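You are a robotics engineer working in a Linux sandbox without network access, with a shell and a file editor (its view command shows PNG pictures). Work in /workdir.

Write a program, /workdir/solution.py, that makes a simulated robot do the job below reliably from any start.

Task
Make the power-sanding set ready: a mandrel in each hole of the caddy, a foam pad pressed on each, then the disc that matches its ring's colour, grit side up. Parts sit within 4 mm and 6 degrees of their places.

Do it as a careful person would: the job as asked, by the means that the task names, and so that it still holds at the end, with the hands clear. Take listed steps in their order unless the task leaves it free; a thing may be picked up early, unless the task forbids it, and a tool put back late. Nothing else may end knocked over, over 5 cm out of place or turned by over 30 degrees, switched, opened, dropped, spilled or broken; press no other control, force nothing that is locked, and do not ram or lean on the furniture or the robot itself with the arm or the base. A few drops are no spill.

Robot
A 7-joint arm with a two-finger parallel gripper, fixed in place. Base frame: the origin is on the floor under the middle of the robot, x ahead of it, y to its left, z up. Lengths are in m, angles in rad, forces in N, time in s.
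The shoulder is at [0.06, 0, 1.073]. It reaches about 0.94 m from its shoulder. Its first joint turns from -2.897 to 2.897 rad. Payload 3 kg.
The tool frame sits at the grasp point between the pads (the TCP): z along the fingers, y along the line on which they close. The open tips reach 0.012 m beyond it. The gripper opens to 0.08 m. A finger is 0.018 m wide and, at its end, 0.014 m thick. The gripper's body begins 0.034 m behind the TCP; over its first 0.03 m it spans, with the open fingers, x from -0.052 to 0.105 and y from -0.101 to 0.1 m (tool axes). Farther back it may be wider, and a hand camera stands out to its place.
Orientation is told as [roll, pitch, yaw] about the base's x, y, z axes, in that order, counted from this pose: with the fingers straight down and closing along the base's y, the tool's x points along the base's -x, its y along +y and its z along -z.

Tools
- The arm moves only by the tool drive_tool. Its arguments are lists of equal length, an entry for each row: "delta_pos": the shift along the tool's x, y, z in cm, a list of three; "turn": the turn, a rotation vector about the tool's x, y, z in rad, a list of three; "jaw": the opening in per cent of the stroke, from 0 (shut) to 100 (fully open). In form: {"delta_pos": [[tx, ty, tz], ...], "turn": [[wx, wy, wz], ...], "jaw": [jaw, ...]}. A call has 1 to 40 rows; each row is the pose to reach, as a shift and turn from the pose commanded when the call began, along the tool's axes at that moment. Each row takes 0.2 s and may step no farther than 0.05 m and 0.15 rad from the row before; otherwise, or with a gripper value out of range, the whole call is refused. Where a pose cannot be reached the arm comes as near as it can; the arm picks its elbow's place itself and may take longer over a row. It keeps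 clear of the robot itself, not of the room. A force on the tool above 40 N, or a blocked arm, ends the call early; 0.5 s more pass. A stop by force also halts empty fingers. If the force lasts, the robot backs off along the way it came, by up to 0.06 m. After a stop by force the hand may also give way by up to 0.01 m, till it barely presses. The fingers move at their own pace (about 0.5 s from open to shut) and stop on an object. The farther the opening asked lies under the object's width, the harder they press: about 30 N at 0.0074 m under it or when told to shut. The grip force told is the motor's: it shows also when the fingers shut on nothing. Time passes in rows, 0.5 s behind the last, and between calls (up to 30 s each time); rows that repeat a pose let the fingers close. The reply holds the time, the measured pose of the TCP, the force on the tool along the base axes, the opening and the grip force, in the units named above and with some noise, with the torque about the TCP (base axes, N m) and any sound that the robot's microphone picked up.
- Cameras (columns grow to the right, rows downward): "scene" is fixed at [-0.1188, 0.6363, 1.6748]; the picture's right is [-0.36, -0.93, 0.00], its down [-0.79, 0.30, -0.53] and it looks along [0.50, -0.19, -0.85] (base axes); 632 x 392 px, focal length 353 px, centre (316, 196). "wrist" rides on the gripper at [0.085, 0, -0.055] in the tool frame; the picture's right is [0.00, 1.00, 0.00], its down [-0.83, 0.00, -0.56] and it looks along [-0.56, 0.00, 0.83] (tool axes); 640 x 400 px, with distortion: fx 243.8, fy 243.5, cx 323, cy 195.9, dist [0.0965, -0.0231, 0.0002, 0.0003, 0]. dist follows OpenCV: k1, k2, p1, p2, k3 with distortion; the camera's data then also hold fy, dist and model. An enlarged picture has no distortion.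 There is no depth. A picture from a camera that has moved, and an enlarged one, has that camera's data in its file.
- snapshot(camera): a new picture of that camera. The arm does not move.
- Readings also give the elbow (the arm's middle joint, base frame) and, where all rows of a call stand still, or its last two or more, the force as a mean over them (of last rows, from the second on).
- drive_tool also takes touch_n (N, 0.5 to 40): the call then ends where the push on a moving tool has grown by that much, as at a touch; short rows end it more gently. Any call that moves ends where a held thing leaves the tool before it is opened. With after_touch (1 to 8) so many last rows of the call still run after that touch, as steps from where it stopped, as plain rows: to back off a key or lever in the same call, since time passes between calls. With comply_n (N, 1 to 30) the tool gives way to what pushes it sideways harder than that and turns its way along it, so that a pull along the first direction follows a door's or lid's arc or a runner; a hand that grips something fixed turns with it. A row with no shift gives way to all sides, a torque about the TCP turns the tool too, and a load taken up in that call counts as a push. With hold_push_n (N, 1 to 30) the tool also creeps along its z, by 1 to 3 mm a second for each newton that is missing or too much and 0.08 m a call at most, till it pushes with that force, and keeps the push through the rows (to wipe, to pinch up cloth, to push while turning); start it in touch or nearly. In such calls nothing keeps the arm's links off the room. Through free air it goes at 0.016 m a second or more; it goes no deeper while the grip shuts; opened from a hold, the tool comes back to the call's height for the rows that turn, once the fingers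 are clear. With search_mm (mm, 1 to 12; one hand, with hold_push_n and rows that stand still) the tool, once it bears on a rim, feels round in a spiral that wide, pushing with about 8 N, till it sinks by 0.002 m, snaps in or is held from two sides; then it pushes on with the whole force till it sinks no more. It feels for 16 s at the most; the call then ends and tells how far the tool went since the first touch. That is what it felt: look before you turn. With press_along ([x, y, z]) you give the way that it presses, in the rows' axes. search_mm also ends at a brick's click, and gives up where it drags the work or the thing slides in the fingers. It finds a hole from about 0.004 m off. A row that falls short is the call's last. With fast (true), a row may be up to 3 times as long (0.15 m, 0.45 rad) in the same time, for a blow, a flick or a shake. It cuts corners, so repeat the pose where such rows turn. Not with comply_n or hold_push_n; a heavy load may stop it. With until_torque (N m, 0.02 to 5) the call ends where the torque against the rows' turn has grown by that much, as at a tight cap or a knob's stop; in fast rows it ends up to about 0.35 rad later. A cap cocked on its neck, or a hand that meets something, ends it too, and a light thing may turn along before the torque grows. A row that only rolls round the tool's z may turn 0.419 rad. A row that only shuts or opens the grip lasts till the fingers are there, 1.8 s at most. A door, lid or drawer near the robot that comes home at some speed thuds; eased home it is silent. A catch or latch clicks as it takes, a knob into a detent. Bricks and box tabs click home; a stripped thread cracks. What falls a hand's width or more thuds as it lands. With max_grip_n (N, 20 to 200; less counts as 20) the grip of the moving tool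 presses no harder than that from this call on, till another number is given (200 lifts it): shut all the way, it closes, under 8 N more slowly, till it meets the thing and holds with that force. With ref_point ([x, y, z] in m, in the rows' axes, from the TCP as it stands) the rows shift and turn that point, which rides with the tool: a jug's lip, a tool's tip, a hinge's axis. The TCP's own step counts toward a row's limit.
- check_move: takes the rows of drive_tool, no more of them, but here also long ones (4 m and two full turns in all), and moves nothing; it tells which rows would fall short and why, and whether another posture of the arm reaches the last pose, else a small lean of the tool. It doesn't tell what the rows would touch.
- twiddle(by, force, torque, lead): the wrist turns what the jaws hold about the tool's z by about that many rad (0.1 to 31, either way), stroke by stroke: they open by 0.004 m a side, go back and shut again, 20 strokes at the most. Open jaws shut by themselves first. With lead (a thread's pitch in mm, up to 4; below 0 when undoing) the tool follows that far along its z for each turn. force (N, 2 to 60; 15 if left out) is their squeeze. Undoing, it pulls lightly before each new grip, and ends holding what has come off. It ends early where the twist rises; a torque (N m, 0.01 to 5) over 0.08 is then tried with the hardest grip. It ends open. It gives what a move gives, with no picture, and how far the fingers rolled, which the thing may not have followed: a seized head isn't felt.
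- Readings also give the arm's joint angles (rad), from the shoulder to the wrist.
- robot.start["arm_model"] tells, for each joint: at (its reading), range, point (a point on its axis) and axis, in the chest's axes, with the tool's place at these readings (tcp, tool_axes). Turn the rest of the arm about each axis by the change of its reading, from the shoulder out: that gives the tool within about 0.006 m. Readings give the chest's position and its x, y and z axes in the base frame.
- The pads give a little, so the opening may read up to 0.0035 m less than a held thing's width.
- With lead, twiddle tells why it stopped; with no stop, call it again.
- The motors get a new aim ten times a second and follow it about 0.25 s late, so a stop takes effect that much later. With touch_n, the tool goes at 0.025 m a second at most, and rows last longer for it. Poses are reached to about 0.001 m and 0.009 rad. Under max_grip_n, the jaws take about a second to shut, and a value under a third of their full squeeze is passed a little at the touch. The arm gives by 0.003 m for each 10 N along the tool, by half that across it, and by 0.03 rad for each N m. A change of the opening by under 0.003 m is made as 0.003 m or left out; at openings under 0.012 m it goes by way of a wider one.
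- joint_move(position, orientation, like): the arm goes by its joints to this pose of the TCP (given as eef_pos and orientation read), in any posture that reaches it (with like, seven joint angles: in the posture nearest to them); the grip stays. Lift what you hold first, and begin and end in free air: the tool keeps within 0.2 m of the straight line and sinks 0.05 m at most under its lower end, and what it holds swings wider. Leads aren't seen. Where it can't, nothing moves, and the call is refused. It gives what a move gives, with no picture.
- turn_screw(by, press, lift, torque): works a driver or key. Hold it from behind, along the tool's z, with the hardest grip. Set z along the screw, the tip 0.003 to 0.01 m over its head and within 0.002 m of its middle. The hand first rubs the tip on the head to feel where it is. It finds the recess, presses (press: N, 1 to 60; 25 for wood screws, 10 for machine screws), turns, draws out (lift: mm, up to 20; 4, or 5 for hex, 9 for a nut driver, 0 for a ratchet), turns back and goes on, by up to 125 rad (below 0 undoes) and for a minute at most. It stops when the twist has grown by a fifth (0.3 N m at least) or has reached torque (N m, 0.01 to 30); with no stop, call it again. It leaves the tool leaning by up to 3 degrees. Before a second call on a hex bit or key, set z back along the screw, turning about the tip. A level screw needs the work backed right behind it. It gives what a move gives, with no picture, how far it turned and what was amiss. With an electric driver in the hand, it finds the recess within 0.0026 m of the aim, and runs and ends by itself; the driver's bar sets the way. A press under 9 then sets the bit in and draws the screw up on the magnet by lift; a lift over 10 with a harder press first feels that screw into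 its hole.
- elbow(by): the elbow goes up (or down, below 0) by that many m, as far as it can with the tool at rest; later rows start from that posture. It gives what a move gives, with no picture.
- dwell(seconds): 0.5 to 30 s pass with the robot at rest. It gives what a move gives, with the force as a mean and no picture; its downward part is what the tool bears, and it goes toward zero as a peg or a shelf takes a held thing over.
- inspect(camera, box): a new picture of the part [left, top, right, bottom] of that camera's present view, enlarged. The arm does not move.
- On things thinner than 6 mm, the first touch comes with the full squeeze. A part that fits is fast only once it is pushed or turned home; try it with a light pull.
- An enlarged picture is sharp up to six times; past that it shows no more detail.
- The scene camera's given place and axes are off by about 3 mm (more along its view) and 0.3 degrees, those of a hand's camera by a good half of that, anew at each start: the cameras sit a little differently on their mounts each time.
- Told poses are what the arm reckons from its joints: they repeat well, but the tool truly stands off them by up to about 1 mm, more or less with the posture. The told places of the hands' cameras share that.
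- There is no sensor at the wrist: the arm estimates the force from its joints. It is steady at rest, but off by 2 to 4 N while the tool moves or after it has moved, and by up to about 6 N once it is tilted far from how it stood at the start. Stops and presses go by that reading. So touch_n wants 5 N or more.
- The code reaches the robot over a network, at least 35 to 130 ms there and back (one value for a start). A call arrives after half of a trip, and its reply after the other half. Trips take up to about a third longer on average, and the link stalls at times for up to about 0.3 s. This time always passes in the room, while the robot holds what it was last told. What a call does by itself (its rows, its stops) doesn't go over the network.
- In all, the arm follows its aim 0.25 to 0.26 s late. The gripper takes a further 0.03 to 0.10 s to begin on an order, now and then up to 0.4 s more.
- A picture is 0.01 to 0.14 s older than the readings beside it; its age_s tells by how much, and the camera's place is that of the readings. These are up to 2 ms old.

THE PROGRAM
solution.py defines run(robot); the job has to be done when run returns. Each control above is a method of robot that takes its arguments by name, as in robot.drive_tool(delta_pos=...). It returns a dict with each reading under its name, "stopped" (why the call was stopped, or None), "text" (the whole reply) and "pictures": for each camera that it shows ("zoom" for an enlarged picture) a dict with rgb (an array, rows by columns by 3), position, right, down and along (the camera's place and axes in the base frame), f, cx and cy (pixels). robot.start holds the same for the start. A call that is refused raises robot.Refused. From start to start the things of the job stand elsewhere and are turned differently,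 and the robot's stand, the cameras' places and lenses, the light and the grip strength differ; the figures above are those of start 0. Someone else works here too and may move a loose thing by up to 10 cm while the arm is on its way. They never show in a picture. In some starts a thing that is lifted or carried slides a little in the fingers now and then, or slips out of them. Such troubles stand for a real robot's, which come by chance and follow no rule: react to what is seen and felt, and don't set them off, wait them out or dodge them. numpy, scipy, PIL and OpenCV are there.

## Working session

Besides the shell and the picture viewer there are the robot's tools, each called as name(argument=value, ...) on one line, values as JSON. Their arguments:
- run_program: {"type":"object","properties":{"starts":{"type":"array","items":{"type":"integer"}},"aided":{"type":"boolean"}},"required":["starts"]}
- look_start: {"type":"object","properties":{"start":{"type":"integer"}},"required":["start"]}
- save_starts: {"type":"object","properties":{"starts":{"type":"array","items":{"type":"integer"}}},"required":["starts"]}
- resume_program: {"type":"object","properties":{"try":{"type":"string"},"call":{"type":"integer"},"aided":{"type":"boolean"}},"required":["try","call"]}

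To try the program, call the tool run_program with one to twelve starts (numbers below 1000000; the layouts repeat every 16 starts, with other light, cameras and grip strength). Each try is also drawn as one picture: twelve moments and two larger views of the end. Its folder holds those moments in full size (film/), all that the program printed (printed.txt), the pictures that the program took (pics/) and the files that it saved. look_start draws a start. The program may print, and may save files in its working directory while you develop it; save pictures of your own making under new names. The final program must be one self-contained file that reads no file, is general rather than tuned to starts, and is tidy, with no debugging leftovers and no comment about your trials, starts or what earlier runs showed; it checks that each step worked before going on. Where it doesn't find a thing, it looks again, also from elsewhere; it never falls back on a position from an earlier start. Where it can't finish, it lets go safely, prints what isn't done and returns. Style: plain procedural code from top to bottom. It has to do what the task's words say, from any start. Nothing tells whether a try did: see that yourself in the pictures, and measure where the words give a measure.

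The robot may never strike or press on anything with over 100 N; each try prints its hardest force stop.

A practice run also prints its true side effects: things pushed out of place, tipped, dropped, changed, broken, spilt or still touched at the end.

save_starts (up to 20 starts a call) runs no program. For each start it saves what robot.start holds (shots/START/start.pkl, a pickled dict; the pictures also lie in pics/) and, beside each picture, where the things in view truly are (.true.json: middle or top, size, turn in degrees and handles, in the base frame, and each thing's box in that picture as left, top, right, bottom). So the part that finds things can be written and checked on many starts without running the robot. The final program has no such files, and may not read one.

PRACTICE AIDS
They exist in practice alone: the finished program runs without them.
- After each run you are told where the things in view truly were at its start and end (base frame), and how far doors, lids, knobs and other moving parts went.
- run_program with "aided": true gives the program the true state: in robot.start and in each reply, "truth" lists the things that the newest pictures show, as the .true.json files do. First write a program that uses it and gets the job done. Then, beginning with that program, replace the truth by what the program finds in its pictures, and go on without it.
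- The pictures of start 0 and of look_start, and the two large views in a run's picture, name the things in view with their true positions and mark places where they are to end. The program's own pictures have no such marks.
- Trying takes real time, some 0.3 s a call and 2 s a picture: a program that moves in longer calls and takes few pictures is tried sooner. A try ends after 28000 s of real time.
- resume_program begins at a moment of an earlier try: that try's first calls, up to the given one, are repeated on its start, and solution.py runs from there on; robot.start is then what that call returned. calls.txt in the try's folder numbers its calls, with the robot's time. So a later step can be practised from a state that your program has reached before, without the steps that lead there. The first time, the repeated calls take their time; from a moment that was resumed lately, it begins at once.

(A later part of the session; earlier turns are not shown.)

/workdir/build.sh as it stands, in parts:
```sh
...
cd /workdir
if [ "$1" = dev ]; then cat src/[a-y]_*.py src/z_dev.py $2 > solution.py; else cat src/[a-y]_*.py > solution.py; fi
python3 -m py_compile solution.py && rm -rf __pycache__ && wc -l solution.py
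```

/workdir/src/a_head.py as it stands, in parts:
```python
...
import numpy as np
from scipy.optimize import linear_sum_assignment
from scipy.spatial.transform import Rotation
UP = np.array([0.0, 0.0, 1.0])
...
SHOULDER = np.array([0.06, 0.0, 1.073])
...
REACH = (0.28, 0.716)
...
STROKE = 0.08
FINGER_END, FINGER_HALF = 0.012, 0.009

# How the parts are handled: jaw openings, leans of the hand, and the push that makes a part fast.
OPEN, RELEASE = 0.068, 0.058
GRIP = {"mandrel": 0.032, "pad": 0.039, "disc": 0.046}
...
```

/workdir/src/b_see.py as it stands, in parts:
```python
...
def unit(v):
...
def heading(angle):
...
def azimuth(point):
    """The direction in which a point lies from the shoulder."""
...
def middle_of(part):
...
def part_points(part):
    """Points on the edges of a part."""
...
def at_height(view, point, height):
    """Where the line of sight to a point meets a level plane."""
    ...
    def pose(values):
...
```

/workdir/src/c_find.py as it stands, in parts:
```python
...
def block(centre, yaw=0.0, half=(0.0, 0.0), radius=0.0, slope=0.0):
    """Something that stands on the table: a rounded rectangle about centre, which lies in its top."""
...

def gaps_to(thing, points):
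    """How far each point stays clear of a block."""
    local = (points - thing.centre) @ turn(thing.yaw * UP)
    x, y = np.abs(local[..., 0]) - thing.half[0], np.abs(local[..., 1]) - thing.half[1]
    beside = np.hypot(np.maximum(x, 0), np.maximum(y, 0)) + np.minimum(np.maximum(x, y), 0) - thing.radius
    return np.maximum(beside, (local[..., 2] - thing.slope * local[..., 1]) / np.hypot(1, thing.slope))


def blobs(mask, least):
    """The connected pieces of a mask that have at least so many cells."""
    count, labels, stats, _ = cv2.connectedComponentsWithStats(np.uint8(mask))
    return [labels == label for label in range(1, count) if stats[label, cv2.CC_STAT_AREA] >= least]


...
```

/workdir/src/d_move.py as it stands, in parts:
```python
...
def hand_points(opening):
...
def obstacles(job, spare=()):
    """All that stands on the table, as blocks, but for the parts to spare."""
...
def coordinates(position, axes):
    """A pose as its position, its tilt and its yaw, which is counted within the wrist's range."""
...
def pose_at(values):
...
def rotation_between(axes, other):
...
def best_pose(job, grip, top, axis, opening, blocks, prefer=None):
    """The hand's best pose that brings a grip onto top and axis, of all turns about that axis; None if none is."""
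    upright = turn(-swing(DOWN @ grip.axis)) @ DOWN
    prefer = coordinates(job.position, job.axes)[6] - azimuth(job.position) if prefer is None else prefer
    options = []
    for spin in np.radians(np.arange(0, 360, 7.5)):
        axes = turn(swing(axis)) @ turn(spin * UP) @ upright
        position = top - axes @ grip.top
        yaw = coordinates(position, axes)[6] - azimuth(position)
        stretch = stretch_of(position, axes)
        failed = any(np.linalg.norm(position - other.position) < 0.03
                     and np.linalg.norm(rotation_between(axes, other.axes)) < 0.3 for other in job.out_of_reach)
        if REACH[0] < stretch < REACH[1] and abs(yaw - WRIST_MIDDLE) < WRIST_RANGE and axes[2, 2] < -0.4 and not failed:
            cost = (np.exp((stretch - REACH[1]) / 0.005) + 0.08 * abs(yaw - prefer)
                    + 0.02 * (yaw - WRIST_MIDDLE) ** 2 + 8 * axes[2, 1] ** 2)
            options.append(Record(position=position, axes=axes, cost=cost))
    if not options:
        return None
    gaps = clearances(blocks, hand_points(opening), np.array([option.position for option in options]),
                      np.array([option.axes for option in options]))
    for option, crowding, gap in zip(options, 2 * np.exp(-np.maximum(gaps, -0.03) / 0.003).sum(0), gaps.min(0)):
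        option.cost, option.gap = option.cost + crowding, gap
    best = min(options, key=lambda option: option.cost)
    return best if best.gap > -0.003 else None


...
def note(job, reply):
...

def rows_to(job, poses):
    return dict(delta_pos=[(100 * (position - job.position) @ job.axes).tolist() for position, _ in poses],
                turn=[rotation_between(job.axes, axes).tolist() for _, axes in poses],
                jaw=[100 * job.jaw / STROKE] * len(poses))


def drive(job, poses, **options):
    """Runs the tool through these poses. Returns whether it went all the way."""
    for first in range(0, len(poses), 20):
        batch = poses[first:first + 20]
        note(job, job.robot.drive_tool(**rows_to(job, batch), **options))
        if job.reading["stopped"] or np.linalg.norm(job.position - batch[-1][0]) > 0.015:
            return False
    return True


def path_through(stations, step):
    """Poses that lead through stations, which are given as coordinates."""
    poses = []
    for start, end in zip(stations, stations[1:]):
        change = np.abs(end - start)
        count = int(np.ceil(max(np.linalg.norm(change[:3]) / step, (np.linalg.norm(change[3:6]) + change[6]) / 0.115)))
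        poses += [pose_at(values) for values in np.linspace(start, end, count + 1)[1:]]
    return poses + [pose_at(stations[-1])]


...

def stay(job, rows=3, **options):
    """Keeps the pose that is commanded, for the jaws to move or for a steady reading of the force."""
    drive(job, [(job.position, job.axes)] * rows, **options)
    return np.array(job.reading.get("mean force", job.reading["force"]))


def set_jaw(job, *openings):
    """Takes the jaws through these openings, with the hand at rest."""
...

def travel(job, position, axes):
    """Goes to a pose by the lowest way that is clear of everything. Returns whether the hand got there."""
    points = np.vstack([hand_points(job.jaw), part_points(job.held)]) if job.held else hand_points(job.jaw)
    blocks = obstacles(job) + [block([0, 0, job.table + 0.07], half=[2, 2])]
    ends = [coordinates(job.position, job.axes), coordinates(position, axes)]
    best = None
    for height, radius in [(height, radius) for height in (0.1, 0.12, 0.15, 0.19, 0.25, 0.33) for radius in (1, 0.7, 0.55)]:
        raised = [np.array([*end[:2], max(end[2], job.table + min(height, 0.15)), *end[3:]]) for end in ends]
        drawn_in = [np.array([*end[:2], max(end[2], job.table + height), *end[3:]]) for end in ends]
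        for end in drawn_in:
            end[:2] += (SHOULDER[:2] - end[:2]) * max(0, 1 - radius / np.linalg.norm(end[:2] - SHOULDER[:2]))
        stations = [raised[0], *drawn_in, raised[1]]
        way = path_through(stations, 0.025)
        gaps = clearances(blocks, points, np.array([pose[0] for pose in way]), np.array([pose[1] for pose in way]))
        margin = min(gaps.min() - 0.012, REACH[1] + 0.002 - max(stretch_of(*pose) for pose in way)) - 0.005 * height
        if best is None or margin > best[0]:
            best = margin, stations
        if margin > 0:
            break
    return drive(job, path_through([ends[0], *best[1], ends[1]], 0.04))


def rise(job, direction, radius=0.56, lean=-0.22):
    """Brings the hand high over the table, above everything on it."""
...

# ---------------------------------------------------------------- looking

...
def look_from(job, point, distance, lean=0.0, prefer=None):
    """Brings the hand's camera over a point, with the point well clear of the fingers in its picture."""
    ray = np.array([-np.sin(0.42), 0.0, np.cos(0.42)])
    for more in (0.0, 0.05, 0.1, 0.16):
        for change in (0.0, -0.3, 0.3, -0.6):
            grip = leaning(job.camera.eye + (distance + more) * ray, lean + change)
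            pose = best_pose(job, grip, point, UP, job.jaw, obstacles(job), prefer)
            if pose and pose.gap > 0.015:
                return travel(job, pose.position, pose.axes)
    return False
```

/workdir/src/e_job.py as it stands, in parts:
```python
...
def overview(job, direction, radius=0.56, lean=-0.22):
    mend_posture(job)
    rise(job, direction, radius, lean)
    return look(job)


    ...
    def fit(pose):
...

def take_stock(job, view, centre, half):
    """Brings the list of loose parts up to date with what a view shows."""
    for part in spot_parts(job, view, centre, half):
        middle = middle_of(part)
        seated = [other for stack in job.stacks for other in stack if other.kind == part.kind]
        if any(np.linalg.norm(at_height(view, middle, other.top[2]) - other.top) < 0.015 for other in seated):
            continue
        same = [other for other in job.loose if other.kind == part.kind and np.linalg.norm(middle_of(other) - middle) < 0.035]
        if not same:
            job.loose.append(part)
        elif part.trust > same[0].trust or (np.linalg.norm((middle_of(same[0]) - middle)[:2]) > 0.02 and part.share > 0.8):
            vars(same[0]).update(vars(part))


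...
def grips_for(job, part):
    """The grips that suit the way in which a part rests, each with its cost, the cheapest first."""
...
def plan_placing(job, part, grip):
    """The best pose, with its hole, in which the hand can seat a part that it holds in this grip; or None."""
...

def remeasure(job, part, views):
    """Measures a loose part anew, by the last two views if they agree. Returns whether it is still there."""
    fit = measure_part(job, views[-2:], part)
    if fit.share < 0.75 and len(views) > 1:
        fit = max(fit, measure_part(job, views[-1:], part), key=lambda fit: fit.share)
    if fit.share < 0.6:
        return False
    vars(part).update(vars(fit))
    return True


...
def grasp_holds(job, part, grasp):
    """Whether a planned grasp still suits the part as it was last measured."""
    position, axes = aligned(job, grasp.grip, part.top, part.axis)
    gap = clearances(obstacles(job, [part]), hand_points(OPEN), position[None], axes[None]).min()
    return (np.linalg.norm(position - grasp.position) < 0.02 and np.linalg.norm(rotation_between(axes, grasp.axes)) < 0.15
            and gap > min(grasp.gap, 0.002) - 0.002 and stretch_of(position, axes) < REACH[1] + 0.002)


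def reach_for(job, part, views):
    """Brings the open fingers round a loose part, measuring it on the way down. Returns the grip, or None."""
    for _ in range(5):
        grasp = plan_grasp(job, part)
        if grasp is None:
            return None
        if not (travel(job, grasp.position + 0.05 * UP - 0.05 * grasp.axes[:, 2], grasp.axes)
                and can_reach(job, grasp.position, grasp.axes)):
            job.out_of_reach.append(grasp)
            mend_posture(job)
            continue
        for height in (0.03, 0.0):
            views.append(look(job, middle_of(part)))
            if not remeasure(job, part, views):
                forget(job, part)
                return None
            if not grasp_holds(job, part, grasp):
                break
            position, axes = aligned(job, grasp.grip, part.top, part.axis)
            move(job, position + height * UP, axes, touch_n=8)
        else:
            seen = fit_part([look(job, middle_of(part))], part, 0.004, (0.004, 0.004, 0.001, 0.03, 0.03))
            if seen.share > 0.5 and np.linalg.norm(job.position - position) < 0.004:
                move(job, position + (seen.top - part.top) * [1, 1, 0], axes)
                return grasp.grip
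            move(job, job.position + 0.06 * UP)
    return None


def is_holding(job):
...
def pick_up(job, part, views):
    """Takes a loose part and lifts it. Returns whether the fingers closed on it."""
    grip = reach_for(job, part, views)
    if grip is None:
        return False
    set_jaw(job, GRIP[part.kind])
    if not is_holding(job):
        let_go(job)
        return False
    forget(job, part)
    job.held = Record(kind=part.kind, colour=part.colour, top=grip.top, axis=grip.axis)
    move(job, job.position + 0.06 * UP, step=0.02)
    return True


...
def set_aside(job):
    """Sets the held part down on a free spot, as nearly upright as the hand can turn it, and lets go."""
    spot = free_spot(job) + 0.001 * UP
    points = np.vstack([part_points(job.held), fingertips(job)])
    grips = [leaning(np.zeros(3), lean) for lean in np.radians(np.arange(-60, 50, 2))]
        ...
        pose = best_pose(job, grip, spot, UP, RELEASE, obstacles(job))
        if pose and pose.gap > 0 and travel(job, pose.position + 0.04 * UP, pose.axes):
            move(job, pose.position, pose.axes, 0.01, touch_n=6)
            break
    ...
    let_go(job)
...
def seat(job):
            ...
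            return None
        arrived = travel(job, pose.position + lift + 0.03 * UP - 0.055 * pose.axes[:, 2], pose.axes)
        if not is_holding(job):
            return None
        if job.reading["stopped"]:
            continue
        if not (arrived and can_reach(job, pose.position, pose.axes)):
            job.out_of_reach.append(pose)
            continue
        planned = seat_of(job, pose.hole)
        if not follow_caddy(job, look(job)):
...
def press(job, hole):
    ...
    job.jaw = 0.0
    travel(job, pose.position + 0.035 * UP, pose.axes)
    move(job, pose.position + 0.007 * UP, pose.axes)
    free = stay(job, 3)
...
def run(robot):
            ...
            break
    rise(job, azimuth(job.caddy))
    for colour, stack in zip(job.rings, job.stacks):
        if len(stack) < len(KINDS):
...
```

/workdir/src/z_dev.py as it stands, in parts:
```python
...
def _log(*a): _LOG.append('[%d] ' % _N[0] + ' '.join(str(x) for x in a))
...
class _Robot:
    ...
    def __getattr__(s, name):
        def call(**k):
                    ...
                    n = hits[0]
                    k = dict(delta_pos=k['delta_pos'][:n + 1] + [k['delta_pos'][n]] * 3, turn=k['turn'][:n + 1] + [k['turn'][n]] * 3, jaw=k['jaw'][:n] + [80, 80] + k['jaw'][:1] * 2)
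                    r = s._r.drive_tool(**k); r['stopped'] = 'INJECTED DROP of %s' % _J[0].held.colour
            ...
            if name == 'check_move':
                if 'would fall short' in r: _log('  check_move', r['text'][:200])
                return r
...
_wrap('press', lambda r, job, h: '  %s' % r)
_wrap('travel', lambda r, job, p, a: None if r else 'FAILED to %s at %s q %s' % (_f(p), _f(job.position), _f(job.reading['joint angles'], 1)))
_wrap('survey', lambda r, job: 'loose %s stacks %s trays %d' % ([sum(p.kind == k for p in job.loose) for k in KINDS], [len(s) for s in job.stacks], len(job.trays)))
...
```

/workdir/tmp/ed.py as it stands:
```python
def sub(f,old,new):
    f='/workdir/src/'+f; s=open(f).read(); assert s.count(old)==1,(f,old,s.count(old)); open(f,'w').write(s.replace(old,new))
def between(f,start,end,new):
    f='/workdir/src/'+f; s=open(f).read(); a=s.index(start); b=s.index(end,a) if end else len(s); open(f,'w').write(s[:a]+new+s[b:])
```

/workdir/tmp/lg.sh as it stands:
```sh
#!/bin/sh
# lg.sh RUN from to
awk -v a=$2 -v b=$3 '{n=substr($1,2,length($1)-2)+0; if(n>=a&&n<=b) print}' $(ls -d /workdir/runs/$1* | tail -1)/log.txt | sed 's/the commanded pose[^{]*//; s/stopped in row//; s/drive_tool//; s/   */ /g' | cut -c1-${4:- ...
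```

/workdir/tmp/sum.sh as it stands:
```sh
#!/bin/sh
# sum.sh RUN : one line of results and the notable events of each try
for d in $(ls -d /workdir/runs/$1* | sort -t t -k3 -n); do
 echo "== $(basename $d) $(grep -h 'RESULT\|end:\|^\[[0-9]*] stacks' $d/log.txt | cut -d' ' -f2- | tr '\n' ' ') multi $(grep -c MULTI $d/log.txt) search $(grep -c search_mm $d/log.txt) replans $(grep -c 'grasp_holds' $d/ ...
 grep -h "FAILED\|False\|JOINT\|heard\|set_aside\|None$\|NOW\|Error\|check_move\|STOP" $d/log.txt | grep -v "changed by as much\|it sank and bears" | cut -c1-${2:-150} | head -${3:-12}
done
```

```bash
cd /workdir
sh tmp/lg.sh 027_start4 468 492 150 | grep -v "follow\|stay"; sh tmp/lg.sh 027_start207 556 574 150| grep -v "follow\|stay"; sh tmp/lg.sh 027_start207 484 512 150| grep -v "follow\|stay\|remeas"
```

```text
[468] reach_for True share 0.81 q [0.2, 0.7, -0.1, 2.0, 0.2, 0.5, -2.4]
[469] STOP 2: the held thing left the tool; {} [0.6614, 0.0541, 0.7622] 0.0383
[471] measure_held True share 0.90 top [-0.1, -0.8, 1.1] axis [0.0, 0.1] w 38.3 f 7 ERR [0.3, 0.6, -1.2] truetilt 1
[475] measure_seat hole 5 [-0.6, -0.4, -0.1]
[476] measure_held True share 0.86 top [0.1, -0.9, 1.2] axis [0.4, 0.1] w 38.3 f 7 ERR [-0.5, 0.4, -0.6] truetilt 0
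[478] measure_held True share 0.88 top [1.0, -0.8, 1.0] axis [0.9, 0.1] w 38.3 f 7 ERR [0.6, -0.4, -0.6] truetilt 0
[480] lower_flat off [0.4, -0.3, -0.2]
[490] is_seated False hole 5 share 0.94 off [-0.7, -4.0, -0.8] tilt 0.3 ERR [0.2, 0.1, -0.6] truetilt 0
[556] remeasure True orange 1 views share 0.99 at [623.6, -21.7, 809.9] tilt 0.5 ERR [-0.4, -0.6, -1.1] truetilt 0
[556] plan_grasp pad orange at [623.6, -21.7, 809.9] tilt 0.5 -> lean 0 yaw 145 gap 8.4 stretch 0.480 cost 0.39
[559] remeasure True orange 2 views share 0.95 at [623.6, -21.6, 809.9] tilt 0.4 ERR [-0.4, -0.6, -1.1] truetilt 0
[561] remeasure True orange 3 views share 0.92 at [623.8, -21.9, 809.8] tilt 1.4 ERR [-0.3, -0.8, -1.2] truetilt 0
[564] reach_for True share 0.85 q [0.0, 0.5, -0.1, 2.1, 0.1, 0.5, -2.6]
[565] STOP 4: the held thing left the tool; {} [0.6247, -0.0221, 0.8122] 0.035
[567] measure_held True share 0.90 top [-0.5, -0.1, 2.6] axis [-1.4, 0.0] w 40.3 f 5 ERR [0.9, -1.1, -1.2] truetilt 0
[571] measure_seat hole 0 [-0.3, -0.1, -0.2]
[572] measure_held True share 0.90 top [-0.5, -0.1, 2.6] axis [-1.4, 0.0] w 40.3 f 5 ERR [0.9, -1.7, -0.8] truetilt 0
[573] STOP 3: the force on the tool passed its limit at 40 N (the readings are from after the stop); the c {} [0.5443, -0.0254, 0.858] 0.0403
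[574] measure_held True share 0.91 top [-0.4, -0.1, 1.4] axis [-0.9, 0.1] w 40.3 f 6 ERR [0.4, -1.4, -0.8] truetilt 1
[484] STOP 4: the held thing left the tool; {} [0.571, -0.4353, 0.762] 0.0391
[489] plan_grasp pad orange at [605.3, -360.1, 760.1] tilt 0.2 -> lean 0 yaw 71 gap 2.3 stretch 0.575 cost 1.12
[497] reach_for True share 0.90 q [-0.2, 0.8, -0.4, 1.8, 0.5, 0.6, -1.6]
[498] STOP 4: the held thing left the tool; {} [0.6045, -0.3599, 0.762] 0.0384
[501] measure_held True MULTI share 0.85 top [-1.2, -0.1, 0.8] axis [-1.5, 0.1] w 38.4 f 7 ERR [-0.5, -1.4, -0.9] truetilt 1
[505] measure_seat hole 3 [-0.2, -0.1, -0.2]
[506] measure_held True share 0.87 top [-1.1, -0.1, 1.0] axis [-1.5, 0.2] w 38.4 f 7 ERR [-1.1, -1.3, -1.1] truetilt 0
[508] measure_held True share 0.88 top [-1.2, -0.1, 1.0] axis [-1.4, 0.2] w 38.4 f 7 ERR [-0.8, -1.4, -1.1] truetilt 0
[510] lower_flat off [0.2, 0.2, 0.1]
```

```bash
cd /workdir && cat tmp/base.py > solution.py && cat >> solution.py <<'EOF'
import time
def run(robot):
    for sign in (1,-1):
      for wrap in (True,False):
        t=[[0,0,sign*a] for a in np.linspace(.15,4.5,30)]
        if wrap: t=Rot.from_rotvec(t).as_rotvec().tolist()
        try:
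            r=robot.check_move(delta_pos=[[0,0,0]]*30,turn=[list(map(float,x)) for x in t],jaw=[100]*30); print(sign,wrap,r['text'][:230])
        except robot.Refused as e: print(sign,wrap,'REFUSED',e)
    print(robot.dwell(seconds=.5)['clock'])
EOF
```

```text
(no output)
```

resume_program(try="027_start4", call=1, aided=true)

```text
start 4: the program ran to its end; ended at 3 s after 5 calls; force stops 0; side effects: none; picture: runs/029_start4/film.png
truly, at the start (base frame, m): mandrel caddy middle [0.479, 0.303, 0.758], turned 140.0 degrees; sanding mandrel middle [0.315, 0.728, 0.763], turned -10.0 degrees; foam pad middle [0.569, 0.103, 0.754], turned 38.0 degrees; abrasive disc middle [0.826, 0.249, 0.76], turned -45.0 degrees; sanding mandrel middle [0.387, 0.509, 0.772], turned 156.0 degrees; foam pad middle [0.665, 0.088, 0.755], turned -45.0 degrees; abrasive disc middle [0.714, 0.253, 0.76], turned -45.0 degrees; sanding mandrel middle [0.257, 0.649, 0.763], turned -58.0 degrees; foam pad middle [0.724, -0.066, 0.746], turned 150.0 degrees; abrasive disc middle [0.884, 0.191, 0.76], turned -45.0 degrees; sanding mandrel middle [0.175, 0.488, 0.763], turned -70.0 degrees; foam pad middle [0.684, -0.001, 0.755], turned -51.0 degrees; abrasive disc middle [0.83, 0.137, 0.76], turned -45.0 degrees; sanding mandrel middle [0.398, 0.669, 0.772], turned -44.0 degrees; foam pad middle [0.718, 0.141, 0.755], turned -45.0 degrees; abrasive disc middle [0.772, 0.195, 0.76], turned -45.0 degrees
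truly, at the end (base frame, m): mandrel caddy middle [0.479, 0.303, 0.758], turned 140.0 degrees; sanding mandrel middle [0.315, 0.728, 0.763], turned -10.0 degrees; foam pad middle [0.569, 0.103, 0.754], turned 38.0 degrees; abrasive disc middle [0.826, 0.249, 0.76], turned -45.0 degrees; sanding mandrel middle [0.387, 0.509, 0.772], turned 156.0 degrees; foam pad middle [0.665, 0.088, 0.755], turned -45.0 degrees; abrasive disc middle [0.714, 0.253, 0.76], turned -45.0 degrees; sanding mandrel middle [0.257, 0.649, 0.763], turned -58.0 degrees; foam pad middle [0.724, -0.066, 0.746], turned 150.0 degrees; abrasive disc middle [0.884, 0.191, 0.76], turned -45.0 degrees; sanding mandrel middle [0.175, 0.488, 0.763], turned -70.0 degrees; foam pad middle [0.684, -0.001, 0.755], turned -51.0 degrees; abrasive disc middle [0.83, 0.137, 0.76], turned -45.0 degrees; sanding mandrel middle [0.398, 0.669, 0.772], turned -44.0 degrees; foam pad middle [0.718, 0.141, 0.755], turned -45.0 degrees; abrasive disc middle [0.772, 0.195, 0.76], turned -45.0 degrees
1 True would fall short: row 12, 13, 14, 15, 16, 17, 18, 19, 20, 21 (row 12: the arm would meet the robot's body; short by 0.0 m and 0.052 rad; another posture of the arm reaches the last pose)
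1 False would fall short: row 12, 13, 14, 15, 16, 17, 18, 19, 20, 21, 22, 23, 24, 25, 26, 27, 28, 29, 30 (row 12: the arm would meet the robot's body; short by 0.0 m and 0.052 rad; another posture of the arm reaches the last pose)
-1 True would fall short: row 21, 22, 23, 24, 25, 26, 27, 28, 29 (row 21: the arm would meet the robot's body; short by 0.0 m and 1.396 rad; another posture of the arm reaches the last pose)
-1 False every row is in reach
3.0
```

```bash
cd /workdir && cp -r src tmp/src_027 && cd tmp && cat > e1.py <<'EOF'
from ed import *
sub('a_head.py','from scipy.optimize import','from scipy.ndimage import maximum_filter1d\nfrom scipy.optimize import')
sub('a_head.py','FINGER_END, FINGER_HALF = 0.012, 0.009\n','FINGER_END, FINGER_HALF = 0.012, 0.009\nMARGIN = 0.012\n')
between('c_find.py','def gaps_to','def blobs','''def offsets_from(thing, points):
    """How far each point lies beside a block, and how far above it."""
    local = (points - thing.centre) @ turn(thing.yaw * UP)
    x, y = np.abs(local[..., 0]) - thing.half[0], np.abs(local[..., 1]) - thing.half[1]
    beside = np.hypot(np.maximum(x, 0), np.maximum(y, 0)) + np.minimum(np.maximum(x, y), 0) - thing.radius
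    return beside, local[..., 2] - thing.slope * local[..., 1]


def gaps_to(thing, points):
    """How far each point stays clear of a block."""
    beside, above = offsets_from(thing, points)
    return np.maximum(beside, above / np.hypot(1, thing.slope))


''')
sub('d_move.py','''            cost = (np.exp((stretch - REACH[1]) / 0.005) + 0.08 * abs(yaw - prefer)
''','''            wrist_bend = 1.5 * (stretch - 0.15) - np.arcsin(axes[:, 2] @ heading(azimuth(position)))
            cost = (np.exp((stretch - REACH[1]) / 0.005) + 3 * max(0.2 - wrist_bend, 0) + 0.08 * abs(yaw - prefer)
''')
between('d_move.py','def rows_to','def drive','''def rows_to(job, poses):
    turns = [np.zeros(3)]
    for _, axes in poses:
        short = rotation_between(job.axes, axes)
        turns.append(min(short, short - 2 * np.pi * unit(short + 1e-9), key=lambda way: np.linalg.norm(way - turns[-1])))
    return dict(delta_pos=[(100 * (position - job.position) @ job.axes).tolist() for position, _ in poses],
                turn=np.array(turns[1:]).tolist(), jaw=[100 * job.jaw / STROKE] * len(poses))


''')
between('d_move.py','def path_through','def stay','''def steps_through(stations, step):
    """Coordinates that lead on from the first station through the others, and rest at the last."""
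    steps = []
    for start, end in zip(stations, stations[1:]):
        change = np.abs(end - start)
        count = int(np.ceil(max(np.linalg.norm(change[:3]) / step, (np.linalg.norm(change[3:6]) + change[6]) / 0.115)))
        steps += list(np.linspace(start, end, count + 1)[1:])
    return np.array([*steps, stations[-1]])


def move(job, position, axes=None, step=0.04, **options):
    """Goes straight to a pose."""
    stations = [coordinates(job.position, job.axes), coordinates(position, job.axes if axes is None else axes)]
    return drive(job, [pose_at(values) for values in steps_through(stations, step)], **options)


''')
between('d_move.py','def travel','# ---------------------------------------------------------------- looking','''def way_to(job, position, axes, radius):
    """Poses that lead to a pose, drawn in to a radius about the shoulder and lifted over what stands on the way.

    A part is carried low, so that it falls only a little way if it slips.
    """
    stations = np.repeat([coordinates(job.position, job.axes), coordinates(position, axes)], 2, axis=0)
    for station in stations[1:3]:
        station[:2] += (SHOULDER[:2] - station[:2]) * max(0, 1 - radius / np.linalg.norm(station[:2] - SHOULDER[:2]))
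    way = np.vstack([stations[0], steps_through(stations, 0.035)])
    points, floor = hand_points(job.jaw), job.table + 0.06
    if job.held:
        way[:-1, 2] = stations[:, 2].min()
        points = np.vstack([points, part_points(job.held)])
        floor = floor if job.held.kind == "mandrel" else job.table + 0.025
    cloud = np.array([points @ frame.T + place for place, frame in map(pose_at, way)])
    needed = np.zeros(len(way))
    for thing in [*obstacles(job), block(floor * UP, half=[2, 2])]:
        beside, above = offsets_from(thing, cloud)
        lifts = np.where(beside < MARGIN, MARGIN * np.hypot(1, thing.slope) - above, -1).max(1)
        needed = np.maximum(needed, way[:, 2] + lifts)
    heights = np.maximum(way[:, 2], maximum_filter1d(needed, 3))
    way[:, 2] = np.minimum(np.maximum.accumulate(heights), np.maximum.accumulate(heights[::-1])[::-1])
    return [pose_at(values) for values in steps_through([stations[0], *way], 0.045)]


def can_reach(job, poses):
    return "would fall short" not in job.robot.check_move(**rows_to(job, poses[::-(len(poses) // 40 + 1)][::-1]))


def high_pose(job, direction, radius=0.56, lean=-0.22):
    """A pose high over the table, above everything on it."""
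    position = np.array([*(SHOULDER + radius * heading(direction))[:2], job.table + 0.39])
    return position, turn(direction * UP) @ DOWN @ turn([0, -lean, 0])


def mend_posture(job):
    """If the arm has wound itself up, unwinds it high over the table. Returns whether it did."""
    direction, joints = azimuth(job.position), job.reading["joint angles"]
    if abs(joints[0] - direction) < 1.2 and abs(joints[4]) < 1.8:
        return False
    position, axes = high_pose(job, direction)
    if not drive(job, way_to(job, position, axes, 0.56)):
        move(job, np.array([*job.position[:2], position[2]]))
    try:
        note(job, job.robot.joint_move(position=position.tolist(), like=[direction, 0.2, 0.0, 1.6, 0.0, 1.5, 0.0],
                                       orientation=Rotation.from_matrix(axes @ DOWN).as_euler("xyz").tolist()))
    except job.robot.Refused:
        return False
    return True


def travel(job, position, axes, goal=None):
    """Goes to a pose, or as near above it as is clear, if the arm can then go on to the goal.

    Returns whether the hand got there.
    """
    goal = goal or Record(position=position, axes=axes)
    for _ in range(2):
        ways = [way_to(job, position, axes, radius) for radius in (1.0, 0.7, 0.55)]
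        for way in sorted(ways, key=lambda way: len(way) + 100 * max(place[2] for place, _ in way)):
            if can_reach(job, [*way, (goal.position, goal.axes)]):
                return drive(job, way)
        if not mend_posture(job):
            break
    job.out_of_reach.append(goal)
    return False


''')
sub('d_move.py','''            if pose and pose.gap > 0.015:
                return travel(job, pose.position, pose.axes)
''','''            if pose and pose.gap > 0.015 and travel(job, pose.position, pose.axes):
                return True
''')
sub('e_job.py','''    rise(job, direction, radius, lean)
''','''    travel(job, *high_pose(job, direction, radius, lean))
''')
sub('e_job.py','    rise(job, azimuth(job.caddy))\n','    travel(job, *high_pose(job, azimuth(job.caddy)))\n')
sub('e_job.py','''def take_stock''','''def is_stacked(job, view, part):
    """Whether a part that a view shows is one of those that are already in their places."""
    return any(np.linalg.norm(at_height(view, middle_of(part), middle_of(other)[2]) - middle_of(other)) < 0.008
               for stack in job.stacks for other in stack if other.kind == part.kind)


def take_stock''')
sub('e_job.py','''        seated = [other for stack in job.stacks for other in stack if other.kind == part.kind]
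        if any(np.linalg.norm(at_height(view, middle, other.top[2]) - other.top) < 0.015 for other in seated):
''','''        if is_stacked(job, view, part):
''')
sub('e_job.py','''    if fit.share < 0.6:
        return False
    vars(part)''','''    if fit.share < 0.6 or is_stacked(job, views[-1], fit):
        return False
    vars(part)''')
between('e_job.py','    best = None\n    for grip in grips_for','def remeasure','''    best = None
    for opening, toll in ((OPEN, 0.0), (RELEASE, 2.5)):
        for grip in grips_for(job, part):
            if best and toll + grip.cost > best.cost:
                break
            grasp = best_pose(job, grip, part.top, part.axis, opening, obstacles(job, [part]))
            if grasp is None or (best and toll + grip.cost + grasp.cost > best.cost):
                continue
            placing = plan_placing(job, part, grip)
            grasp.grip, grasp.opening = grip, opening
            grasp.cost += toll + grip.cost + (placing.cost if placing else 8)
            if best is None or grasp.cost < best.cost:
                best = grasp
    return best


''')
sub('e_job.py','hand_points(OPEN), position[None]','hand_points(grasp.opening), position[None]')
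sub('e_job.py','''        if not (travel(job, grasp.position + 0.05 * UP - 0.05 * grasp.axes[:, 2], grasp.axes)
                and can_reach(job, grasp.position, grasp.axes)):
            job.out_of_reach.append(grasp)
            mend_posture(job)
            continue
''','''        job.jaw = grasp.opening
        if not travel(job, grasp.position + 0.05 * UP - 0.05 * grasp.axes[:, 2], grasp.axes, grasp):
            continue
''')
sub('e_job.py','    set_jaw(job, GRIP[part.kind])\n','    set_jaw(job, *np.arange(GRIP[part.kind], 0.055, 0.004)[::-1])\n')
sub('e_job.py','move(job, job.position + 0.06 * UP, step=0.02)\n    return True','move(job, job.position + 0.02 * UP, step=0.01)\n    return True')
sub('e_job.py','''        arrived = travel(job, pose.position + lift + 0.03 * UP - 0.055 * pose.axes[:, 2], pose.axes)
        if not is_holding(job):
            return None
        if job.reading["stopped"]:
            continue
        if not (arrived and can_reach(job, pose.position, pose.axes)):
            job.out_of_reach.append(pose)
            continue
''','''        aside = 0.04 * unit(np.cross(pose.axes[:, 1], UP))
        if not travel(job, pose.position + lift + 0.025 * UP + aside, pose.axes, pose):
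            continue
''')
sub('e_job.py','''    travel(job, pose.position + 0.035 * UP, pose.axes)
''','''    if not travel(job, pose.position + 0.035 * UP, pose.axes, pose):
        return False
''')
sub('e_job.py','travel(job, pose.position + 0.04 * UP, pose.axes)','travel(job, pose.position + 0.03 * UP, pose.axes, pose)')
sub('z_dev.py',"lambda r, job, p, a: None if r else 'FAILED to","lambda r, job, p, a, g=None: None if r else 'FAILED to")
sub('z_dev.py',"jaw=k['jaw'][:n] + [80, 80] + k['jaw'][:1] * 2)","jaw=k['jaw'][:n] + [68 if _J[0].held.kind != 'disc' else 70] * 4)")
sub('z_dev.py',"if 'would fall short' in r: _log('  check_move', r['text'][:200])","if 'would fall short' in r: _log('  check_move', len(k['jaw']), r['text'][17:40], r['text'][r['text'].index('('):][:110])")
EOF
python3 e1.py && cd .. && python3 -c "
import numpy as np
DOWN=np.diag([-1.,1,-1]); print(np.cross(DOWN[:,1],[0,0,1.]), DOWN[:,0])" && ./build.sh dev
```

```text
[1. 0. 0.] [-1.  0.  0.]
1591 solution.py
```

run_program(starts=[8,13,120,207], aided=true)

```text
start 8: the program ran to its end; ended at 834 s after 723 calls; force stops 0; side effects: none; picture: runs/030_start8/film.png
truly, at the start (base frame, m): mandrel caddy middle [0.546, 0.291, 0.758], turned -126.0 degrees; sanding mandrel middle [0.272, 0.401, 0.772], turned 2.0 degrees; foam pad middle [0.553, 0.075, 0.755], turned 133.0 degrees; abrasive disc middle [0.82, 0.185, 0.76], turned -45.0 degrees; sanding mandrel middle [0.124, 0.474, 0.763], turned -140.0 degrees; foam pad middle [0.63, 0.018, 0.755], turned -92.0 degrees; abrasive disc middle [0.709, 0.189, 0.76], turned -45.0 degrees; sanding mandrel middle [0.225, 0.551, 0.763], turned 73.0 degrees; foam pad middle [0.732, -0.088, 0.753], turned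 -48.0 degrees; abrasive disc middle [0.878, 0.126, 0.76], turned -45.0 degrees; sanding mandrel middle [0.367, 0.348, 0.757], turned -150.0 degrees; foam pad middle [0.655, 0.136, 0.755], turned -45.0 degrees; abrasive disc middle [0.824, 0.073, 0.76], turned -45.0 degrees; foam pad middle [0.713, 0.077, 0.755], turned -45.0 degrees; abrasive disc middle [0.766, 0.131, 0.76], turned -45.0 degrees; sanding mandrel middle [0.506, 0.677, 0.763], turned -79.0 degrees
truly, at the end (base frame, m): mandrel caddy middle [0.547, 0.291, 0.758], turned -126.0 degrees; sanding mandrel middle [0.638, 0.324, 0.776], turned -28.0 degrees; foam pad middle [0.563, 0.379, 0.805], turned 157.0 degrees; abrasive disc middle [0.638, 0.324, 0.814], turned -31.0 degrees; sanding mandrel middle [0.543, 0.195, 0.776], turned 160.0 degrees; foam pad middle [0.516, 0.315, 0.805], turned -62.0 degrees; abrasive disc middle [0.589, 0.261, 0.814], turned -53.0 degrees; sanding mandrel middle [0.59, 0.26, 0.776], turned 26.0 degrees; foam pad middle [0.543, 0.195, 0.805], turned -74.0 degrees; abrasive disc middle [0.542, 0.195, 0.814], turned -127.0 degrees; sanding mandrel middle [0.564, 0.378, 0.776], turned -177.0 degrees; foam pad middle [0.638, 0.324, 0.805], turned -30.0 degrees; abrasive disc middle [0.564, 0.379, 0.814], turned 7.0 degrees; sanding mandrel middle [0.517, 0.314, 0.776], turned 98.0 degrees; foam pad middle [0.59, 0.261, 0.805], turned -31.0 degrees; abrasive disc middle [0.516, 0.315, 0.813], turned -23.0 degrees

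start 13: the program ran to its end; ended at 941 s after 811 calls; force stops 0; side effects: none; picture: runs/030_start13/film.png
truly, at the start (base frame, m): mandrel caddy middle [0.451, 0.45, 0.758], turned 39.0 degrees; foam pad middle [0.511, 0.19, 0.755], turned 144.0 degrees; abrasive disc middle [0.755, 0.32, 0.76], turned -45.0 degrees; sanding mandrel middle [0.197, 0.469, 0.763], turned 151.0 degrees; foam pad middle [0.616, 0.13, 0.755], turned -109.0 degrees; abrasive disc middle [0.643, 0.324, 0.76], turned -45.0 degrees; sanding mandrel middle [0.151, 0.732, 0.763], turned -158.0 degrees; foam pad middle [0.658, 0.055, 0.755], turned -149.0 degrees; abrasive disc middle [0.813, 0.262, 0.76], turned -45.0 degrees; sanding mandrel middle [0.283, 0.497, 0.763], turned 144.0 degrees; foam pad middle [0.544, 0.28, 0.755], turned 24.0 degrees; abrasive disc middle [0.759, 0.208, 0.76], turned -45.0 degrees; sanding mandrel middle [0.095, 0.66, 0.763], turned 74.0 degrees; foam pad middle [0.697, 0.166, 0.755], turned 108.0 degrees; abrasive disc middle [0.701, 0.266, 0.76], turned -45.0 degrees; foam pad middle [0.778, 0.119, 0.746], turned 104.0 degrees
truly, at the end (base frame, m): mandrel caddy middle [0.45, 0.45, 0.758], turned 39.0 degrees; sanding mandrel middle [0.416, 0.492, 0.776], turned 63.0 degrees; foam pad middle [0.354, 0.442, 0.805], turned -15.0 degrees; abrasive disc middle [0.354, 0.442, 0.813], turned -7.0 degrees; sanding mandrel middle [0.474, 0.42, 0.776], turned 83.0 degrees; foam pad middle [0.536, 0.473, 0.805], turned -92.0 degrees; abrasive disc middle [0.418, 0.492, 0.814], turned -22.0 degrees; sanding mandrel middle [0.354, 0.442, 0.776], turned 172.0 degrees; foam pad middle [0.474, 0.42, 0.805], turned -89.0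 degrees; abrasive disc middle [0.48, 0.542, 0.814], turned -15.0 degrees; sanding mandrel middle [0.537, 0.471, 0.776], turned 129.0 degrees; foam pad middle [0.478, 0.543, 0.805], turned 46.0 degrees; abrasive disc middle [0.413, 0.373, 0.814], turned -14.0 degrees; sanding mandrel middle [0.412, 0.37, 0.776], turned 45.0 degrees; foam pad middle [0.416, 0.493, 0.805], turned 129.0 degrees; abrasive disc middle [0.473, 0.421, 0.814], turned -23.0 degrees

start 120: the program ran to its end; ended at 1247 s after 1036 calls; force stops 0; side effects: none; picture: runs/030_start120/film.png
truly, at the start (base frame, m): mandrel caddy middle [0.546, 0.291, 0.758], turned -126.0 degrees; sanding mandrel middle [0.272, 0.401, 0.772], turned 2.0 degrees; foam pad middle [0.553, 0.075, 0.755], turned 133.0 degrees; abrasive disc middle [0.82, 0.185, 0.76], turned -45.0 degrees; sanding mandrel middle [0.124, 0.474, 0.763], turned -140.0 degrees; foam pad middle [0.63, 0.018, 0.755], turned -92.0 degrees; abrasive disc middle [0.709, 0.189, 0.76], turned -45.0 degrees; sanding mandrel middle [0.225, 0.551, 0.763], turned 73.0 degrees; foam pad middle [0.732, -0.088, 0.753], turned -48.0 degrees; abrasive disc middle [0.878, 0.126, 0.76], turned -45.0 degrees; sanding mandrel middle [0.367, 0.348, 0.757], turned -150.0 degrees; foam pad middle [0.655, 0.136, 0.755], turned -45.0 degrees; abrasive disc middle [0.824, 0.073, 0.76], turned -45.0 degrees; sanding mandrel middle [0.347, 0.664, 0.763], turned 136.0 degrees; foam pad middle [0.713, 0.077, 0.755], turned -45.0 degrees; abrasive disc middle [0.766, 0.131, 0.76], turned -45.0 degrees
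truly, at the end (base frame, m): mandrel caddy middle [0.546, 0.291, 0.758], turned -126.0 degrees; sanding mandrel middle [0.637, 0.325, 0.776], turned -56.0 degrees; foam pad middle [0.563, 0.379, 0.805], turned 171.0 degrees; abrasive disc middle [0.638, 0.326, 0.814], turned -37.0 degrees; sanding mandrel middle [0.543, 0.195, 0.776], turned -170.0 degrees; foam pad middle [0.543, 0.196, 0.805], turned -82.0 degrees; abrasive disc middle [0.589, 0.261, 0.814], turned -53.0 degrees; sanding mandrel middle [0.59, 0.259, 0.776], turned 28.0 degrees; foam pad middle [0.468, 0.251, 0.805], turned 99.0 degrees; abrasive disc middle [0.543, 0.196, 0.814], turned -112.0 degrees; sanding mandrel middle [0.468, 0.249, 0.776], turned 178.0 degrees; foam pad middle [0.639, 0.325, 0.805], turned -30.0 degrees; abrasive disc middle [0.563, 0.379, 0.813], turned -30.0 degrees; sanding mandrel middle [0.516, 0.314, 0.776], turned 91.0 degrees; foam pad middle [0.516, 0.314, 0.805], turned -25.0 degrees; abrasive disc middle [0.516, 0.314, 0.813], turned -30.0 degrees

start 207: the program ran to its end; ended at 785 s after 723 calls; force stops 0; side effects: none; picture: runs/030_start207/film.png
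truly, at the start (base frame, m): mandrel caddy middle [0.625, -0.059, 0.758], turned -177.0 degrees; sanding mandrel middle [0.541, 0.36, 0.763], turned -111.0 degrees; foam pad middle [0.471, -0.251, 0.753], turned -47.0 degrees; abrasive disc middle [0.76, -0.358, 0.76], turned -90.0 degrees; sanding mandrel middle [0.48, 0.197, 0.763], turned 95.0 degrees; foam pad middle [0.532, -0.358, 0.755], turned -90.0 degrees; abrasive disc middle [0.684, -0.276, 0.76], turned -90.0 degrees; sanding mandrel middle [0.66, 0.227, 0.772], turned -93.0 degrees; foam pad middle [0.465, -0.483, 0.752], turned 111.0 degrees; abrasive disc middle [0.76, -0.44, 0.76], turned -90.0 degrees; sanding mandrel middle [0.611, 0.097, 0.772], turned 102.0 degrees; foam pad middle [0.608, -0.276, 0.755], turned -90.0 degrees; abrasive disc middle [0.684, -0.44, 0.76], turned -90.0 degrees; sanding mandrel middle [0.719, 0.341, 0.763], turned -173.0 degrees; foam pad middle [0.608, -0.358, 0.755], turned -90.0 degrees; abrasive disc middle [0.684, -0.358, 0.76], turned -90.0 degrees
truly, at the end (base frame, m): mandrel caddy middle [0.625, -0.059, 0.758], turned -177.0 degrees; sanding mandrel middle [0.544, -0.025, 0.776], turned -157.0 degrees; foam pad middle [0.704, -0.017, 0.805], turned 10.0 degrees; abrasive disc middle [0.709, -0.109, 0.814], turned -91.0 degrees; sanding mandrel middle [0.624, -0.021, 0.776], turned 66.0 degrees; foam pad middle [0.626, -0.02, 0.805], turned -44.0 degrees; abrasive disc middle [0.629, -0.113, 0.814], turned -113.0 degrees; sanding mandrel middle [0.628, -0.113, 0.776], turned -122.0 degrees; foam pad middle [0.544, -0.025, 0.805], turned 145.0 degrees; abrasive disc middle [0.548, -0.116, 0.814], turned -158.0 degrees; sanding mandrel middle [0.708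, -0.11, 0.776], turned 86.0 degrees; foam pad middle [0.709, -0.108, 0.805], turned -76.0 degrees; abrasive disc middle [0.704, -0.017, 0.814], turned -68.0 degrees; sanding mandrel middle [0.548, -0.117, 0.776], turned 150.0 degrees; foam pad middle [0.629, -0.113, 0.805], turned -63.0 degrees; abrasive disc middle [0.625, -0.021, 0.814], turned -90.0 degrees
```

```bash
cd /workdir && sh tmp/sum.sh 030 170 22; cat tmp/acc.py | head -30; cd tmp; python3 acc.py 030 | tail -12
```

```text
== 030_start8 stacks [3, 3, 3, 3, 3, 3] end: clock 833.8 cpu 50 RESULT 001 122 112 111 122 ??? worst 2.5 mm 0 deg  multi 12 search 1 replans 0
[278]   STOP drive_tool stopped in row 7: the held thing left the tool; the commanded pose is now the measured one {} [0.5534, 0.0745, 0.7628] 0.0353
[354]   STOP drive_tool stopped in row 6: the held thing left the tool; the commanded pose is now the measured one {} [0.6292, 0.0164, 0.7636] 0.038
[391]   STOP drive_tool stopped in row 7: the held thing left the tool; the commanded pose is now the measured one {} [0.733, -0.0882, 0.7639] 0.041
[428]   STOP drive_tool stopped in row 7: the held thing left the tool; the commanded pose is now the measured one {} [0.7738, -0.0259, 0.7649] 0.0388
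[443]   STOP drive_tool stopped in row 7: the held thing left the tool; the commanded pose is now the measured one {} [0.7716, -0.0243, 0.7627] 0.0342
== 030_start13 stacks [3, 3, 3, 3, 3, 3] end: clock 941.2 cpu 68 RESULT 001 012 ?12 023 001 12? worst 3.2 mm 0 deg  multi 10 search 1 replans 1
[243]   STOP drive_tool stopped in row 6: the held thing left the tool; the commanded pose is now the measured one {} [0.7784, 0.119, 0.7532] 0.0385
[258]   STOP drive_tool stopped in row 6: the held thing left the tool; the commanded pose is now the measured one {} [0.5432, 0.2819, 0.7638] 0.0385
[295]   STOP drive_tool stopped in row 6: the held thing left the tool; the commanded pose is now the measured one {} [0.5117, 0.1903, 0.7627] 0.0385
[304] remeasure   False orange 2 views share 0.24 at [456.1, 291.3, 821.7] tilt 56.2 
[304] reach_for   False share 0.24 q [0.4, 0.2, 0.5, 2.3, -0.9, 1.0, -0.7]
[317]   STOP drive_tool stopped in row 7: the held thing left the tool; the commanded pose is now the measured one {} [0.6159, 0.1287, 0.7623] 0.0388
[354]   STOP drive_tool stopped in row 6: the held thing left the tool; the commanded pose is now the measured one {} [0.697, 0.1649, 0.7619] 0.0399
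[393]   STOP drive_tool stopped in row 5: the held thing left the tool; the commanded pose is now the measured one {} [0.6616, 0.0534, 0.7637] 0.0333
[396] measure_held   False MULTI share 0.18 top [-0.7, 0.0, 3.8] axis [-10.0, 0.0] w 38.5 f 0 ERR [-0.6, -0.0, 19.3] truetilt 0
[396] seat FAILED holding False at [661.0, 53.5, 783.8]
[413] remeasure   False orange 1 views share 0.44 at [495.2, 220.4, 825.0] tilt 132.7 
[461] remeasure   False orange 2 views share 0.25 at [474.9, 298.7, 829.1] tilt 55.6 
[461] reach_for   False share 0.25 q [0.6, 0.4, 0.4, 2.1, -1.1, 1.4, -0.6]
[474]   STOP drive_tool stopped in row 6: the held thing left the tool; the commanded pose is now the measured one {} [0.6615, 0.0536, 0.763] 0.0385
[507] remeasure   False orange 3 views share 0.22 at [777.6, 121.0, 751.1] tilt 0.2 
[507] reach_for   False share 0.22 q [-0.1, 1.0, 0.4, 1.4, -0.4, 0.9, -2.0]
[536]   STOP drive_tool stopped in row 6: the held thing left the tool; the commanded pose is now the measured one {} [0.7801, 0.0245, 0.7531] 0.0385
== 030_start120 stacks [3, 3, 3, 3, 3, 3] end: clock 1246.5 cpu 132 RESULT 132 0?2 112 ?11 111 02? worst 2.5 mm 0 deg  multi 21 search 0 replans 1
[43] remeasure   False black 1 views share 0.19 at [316.0, 395.7, 826.7] tilt 101.1 
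[111]   JOINT_MOVE [0.597, 0.145, -0.038, 1.696, 0.005, 1.522, 0.0]
[221]   STOP drive_tool stopped in row 8: the held thing left the tool; the commanded pose is now the measured one {} [0.2812, 0.3788, 0.8568] 0.0323
[221] travel FAILED to [581.8, 205.1, 846.1] at [281.2, 378.8, 856.8] q [0.8, 0.1, 0.2, 2.6, -0.0, 0.4, 0.1]
[223] measure_held   False MULTI share 0.33 top [0.3, -0.2, -1.5] axis [0.4, 0.4] w 32.3 f 0 
[223] seat FAILED holding False at [281.2, 378.7, 856.8]
[273] remeasure   False orange 2 views share -0.19 at [387.7, 281.8, 821.6] tilt 59.4 
[273] reach_for   False share -0.19 q [0.8, 0.2, -0.4, 2.4, 0.8, 1.2, 0.4]
[286]   STOP drive_tool stopped in row 6: the held thing left the tool; the commanded pose is now the measured one {} [0.6551, 0.1354, 0.7644] 0.0382
[362]   STOP drive_tool stopped in row 7: the held thing left the tool; the commanded pose is now the measured one {} [0.7131, 0.0777, 0.7653] 0.0394
[377]   STOP drive_tool stopped in row 7: the held thing left the tool; the commanded pose is now the measured one {} [0.6283, 0.0153, 0.7633] 0.0394
[392]   STOP drive_tool stopped in row 7: the held thing left the tool; the commanded pose is now the measured one {} [0.7335, -0.0888, 0.764] 0.0394
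[407]   STOP drive_tool stopped in row 6: the held thing left the tool; the commanded pose is now the measured one {} [0.7719, -0.0249, 0.7626] 0.0387
[422]   STOP drive_tool stopped in row 6: the held thing left the tool; the commanded pose is now the measured one {} [0.7353, -0.0911, 0.7634] 0.0394
[437]   STOP drive_tool stopped in row 6: the held thing left the tool; the commanded pose is now the measured one {} [0.7122, 0.0786, 0.7623] 0.0387
[452]   STOP drive_tool stopped in row 7: the held thing left the tool; the commanded pose is now the measured one {} [0.6301, 0.0175, 0.7627] 0.0389
[467]   STOP drive_tool stopped in row 6: the held thing left the tool; the commanded pose is now the measured one {} [0.7731, -0.0271, 0.7621] 0.0382
[505]   STOP drive_tool stopped in row 6: the held thing left the tool; the commanded pose is now the measured one {} [0.7349, -0.0905, 0.7618] 0.0387
[520]   STOP drive_tool stopped in row 7: the held thing left the tool; the commanded pose is now the measured one {} [0.7133, 0.078, 0.762] 0.0341
[558]   STOP drive_tool stopped in row 7: the held thing left the tool; the commanded pose is now the measured one {} [0.6317, 0.0183, 0.7629] 0.039
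[597]   STOP drive_tool stopped in row 6: the held thing left the tool; the commanded pose is now the measured one {} [0.7346, -0.0906, 0.762] 0.0386
[864] remeasure   False orange 1 views share 0.55 at [626.8, 249.2, 771.4] tilt 144.6 
== 030_start207 stacks [3, 3, 3, 3, 3, 3] end: clock 784.5 cpu 41 RESULT 111 011 0?1 ?11 132 11? worst 3.2 mm 0 deg  multi 7 search 0 replans 0
[43] remeasure   False black 1 views share 0.37 at [452.7, -386.3, 800.4] tilt 109.2 
[47] remeasure   False black 1 views share 0.26 at [447.2, 133.5, 826.4] tilt 101.5 
[246]   STOP drive_tool stopped in row 7: the held thing left the tool; the commanded pose is now the measured one {} [0.607, -0.277, 0.7624] 0.0395
[283]   STOP drive_tool stopped in row 6: the held thing left the tool; the commanded pose is now the measured one {} [0.4688, -0.2529, 0.7613] 0.0346
[357]   STOP drive_tool stopped in row 7: the held thing left the tool; the commanded pose is now the measured one {} [0.5325, -0.3603, 0.762] 0.035
[394]   STOP drive_tool stopped in row 7: the held thing left the tool; the commanded pose is now the measured one {} [0.5724, -0.4363, 0.7646] 0.0407
[431]   STOP drive_tool stopped in row 6: the held thing left the tool; the commanded pose is now the measured one {} [0.4641, -0.4845, 0.7605] 0.0391
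import re,sys,glob,numpy as np
np.set_printoptions(precision=2,suppress=True)
for run in sys.argv[1:]:
    D={}
    for f in sorted(glob.glob(f'/workdir/runs/{run}*/log.txt')):
        kind=None; first=False
        for l in open(f):
            m=re.search(r'plan_grasp (\w+)',l)
            if m: kind=m[1]; first=True
            m=re.search(r'is_seated\s+(\w+) hole (\d) share (\S+) off (\[.*?\]) tilt (\S+)',l)
            if m and first and float(m[3])>.6:
                first=False; o=eval(m[4]); D.setdefault(kind,[]).append([np.hypot(*o[:2]),abs(o[2]),float(m[5])])
    for k,v in D.items(): print(run,k,len(v),'xy/z/tilt p50',np.percentile(v,50,axis=0),'p90',np.percentile(v,90,axis=0),'max',np.max(v,axis=0))
030 mandrel 24 xy/z/tilt p50 [0.52 0.4  0.2 ] p90 [1.25 0.6  0.4 ] max [1.92 0.8  0.8 ]
030 pad 24 xy/z/tilt p50 [0.82 0.2  1.  ] p90 [1.6  0.3  1.17] max [2.12 0.7  1.6 ]
030 disc 24 xy/z/tilt p50 [1.3 0.3 0.7] p90 [2.2  0.6  1.21] max [2.62 1.7  3.1 ]
```

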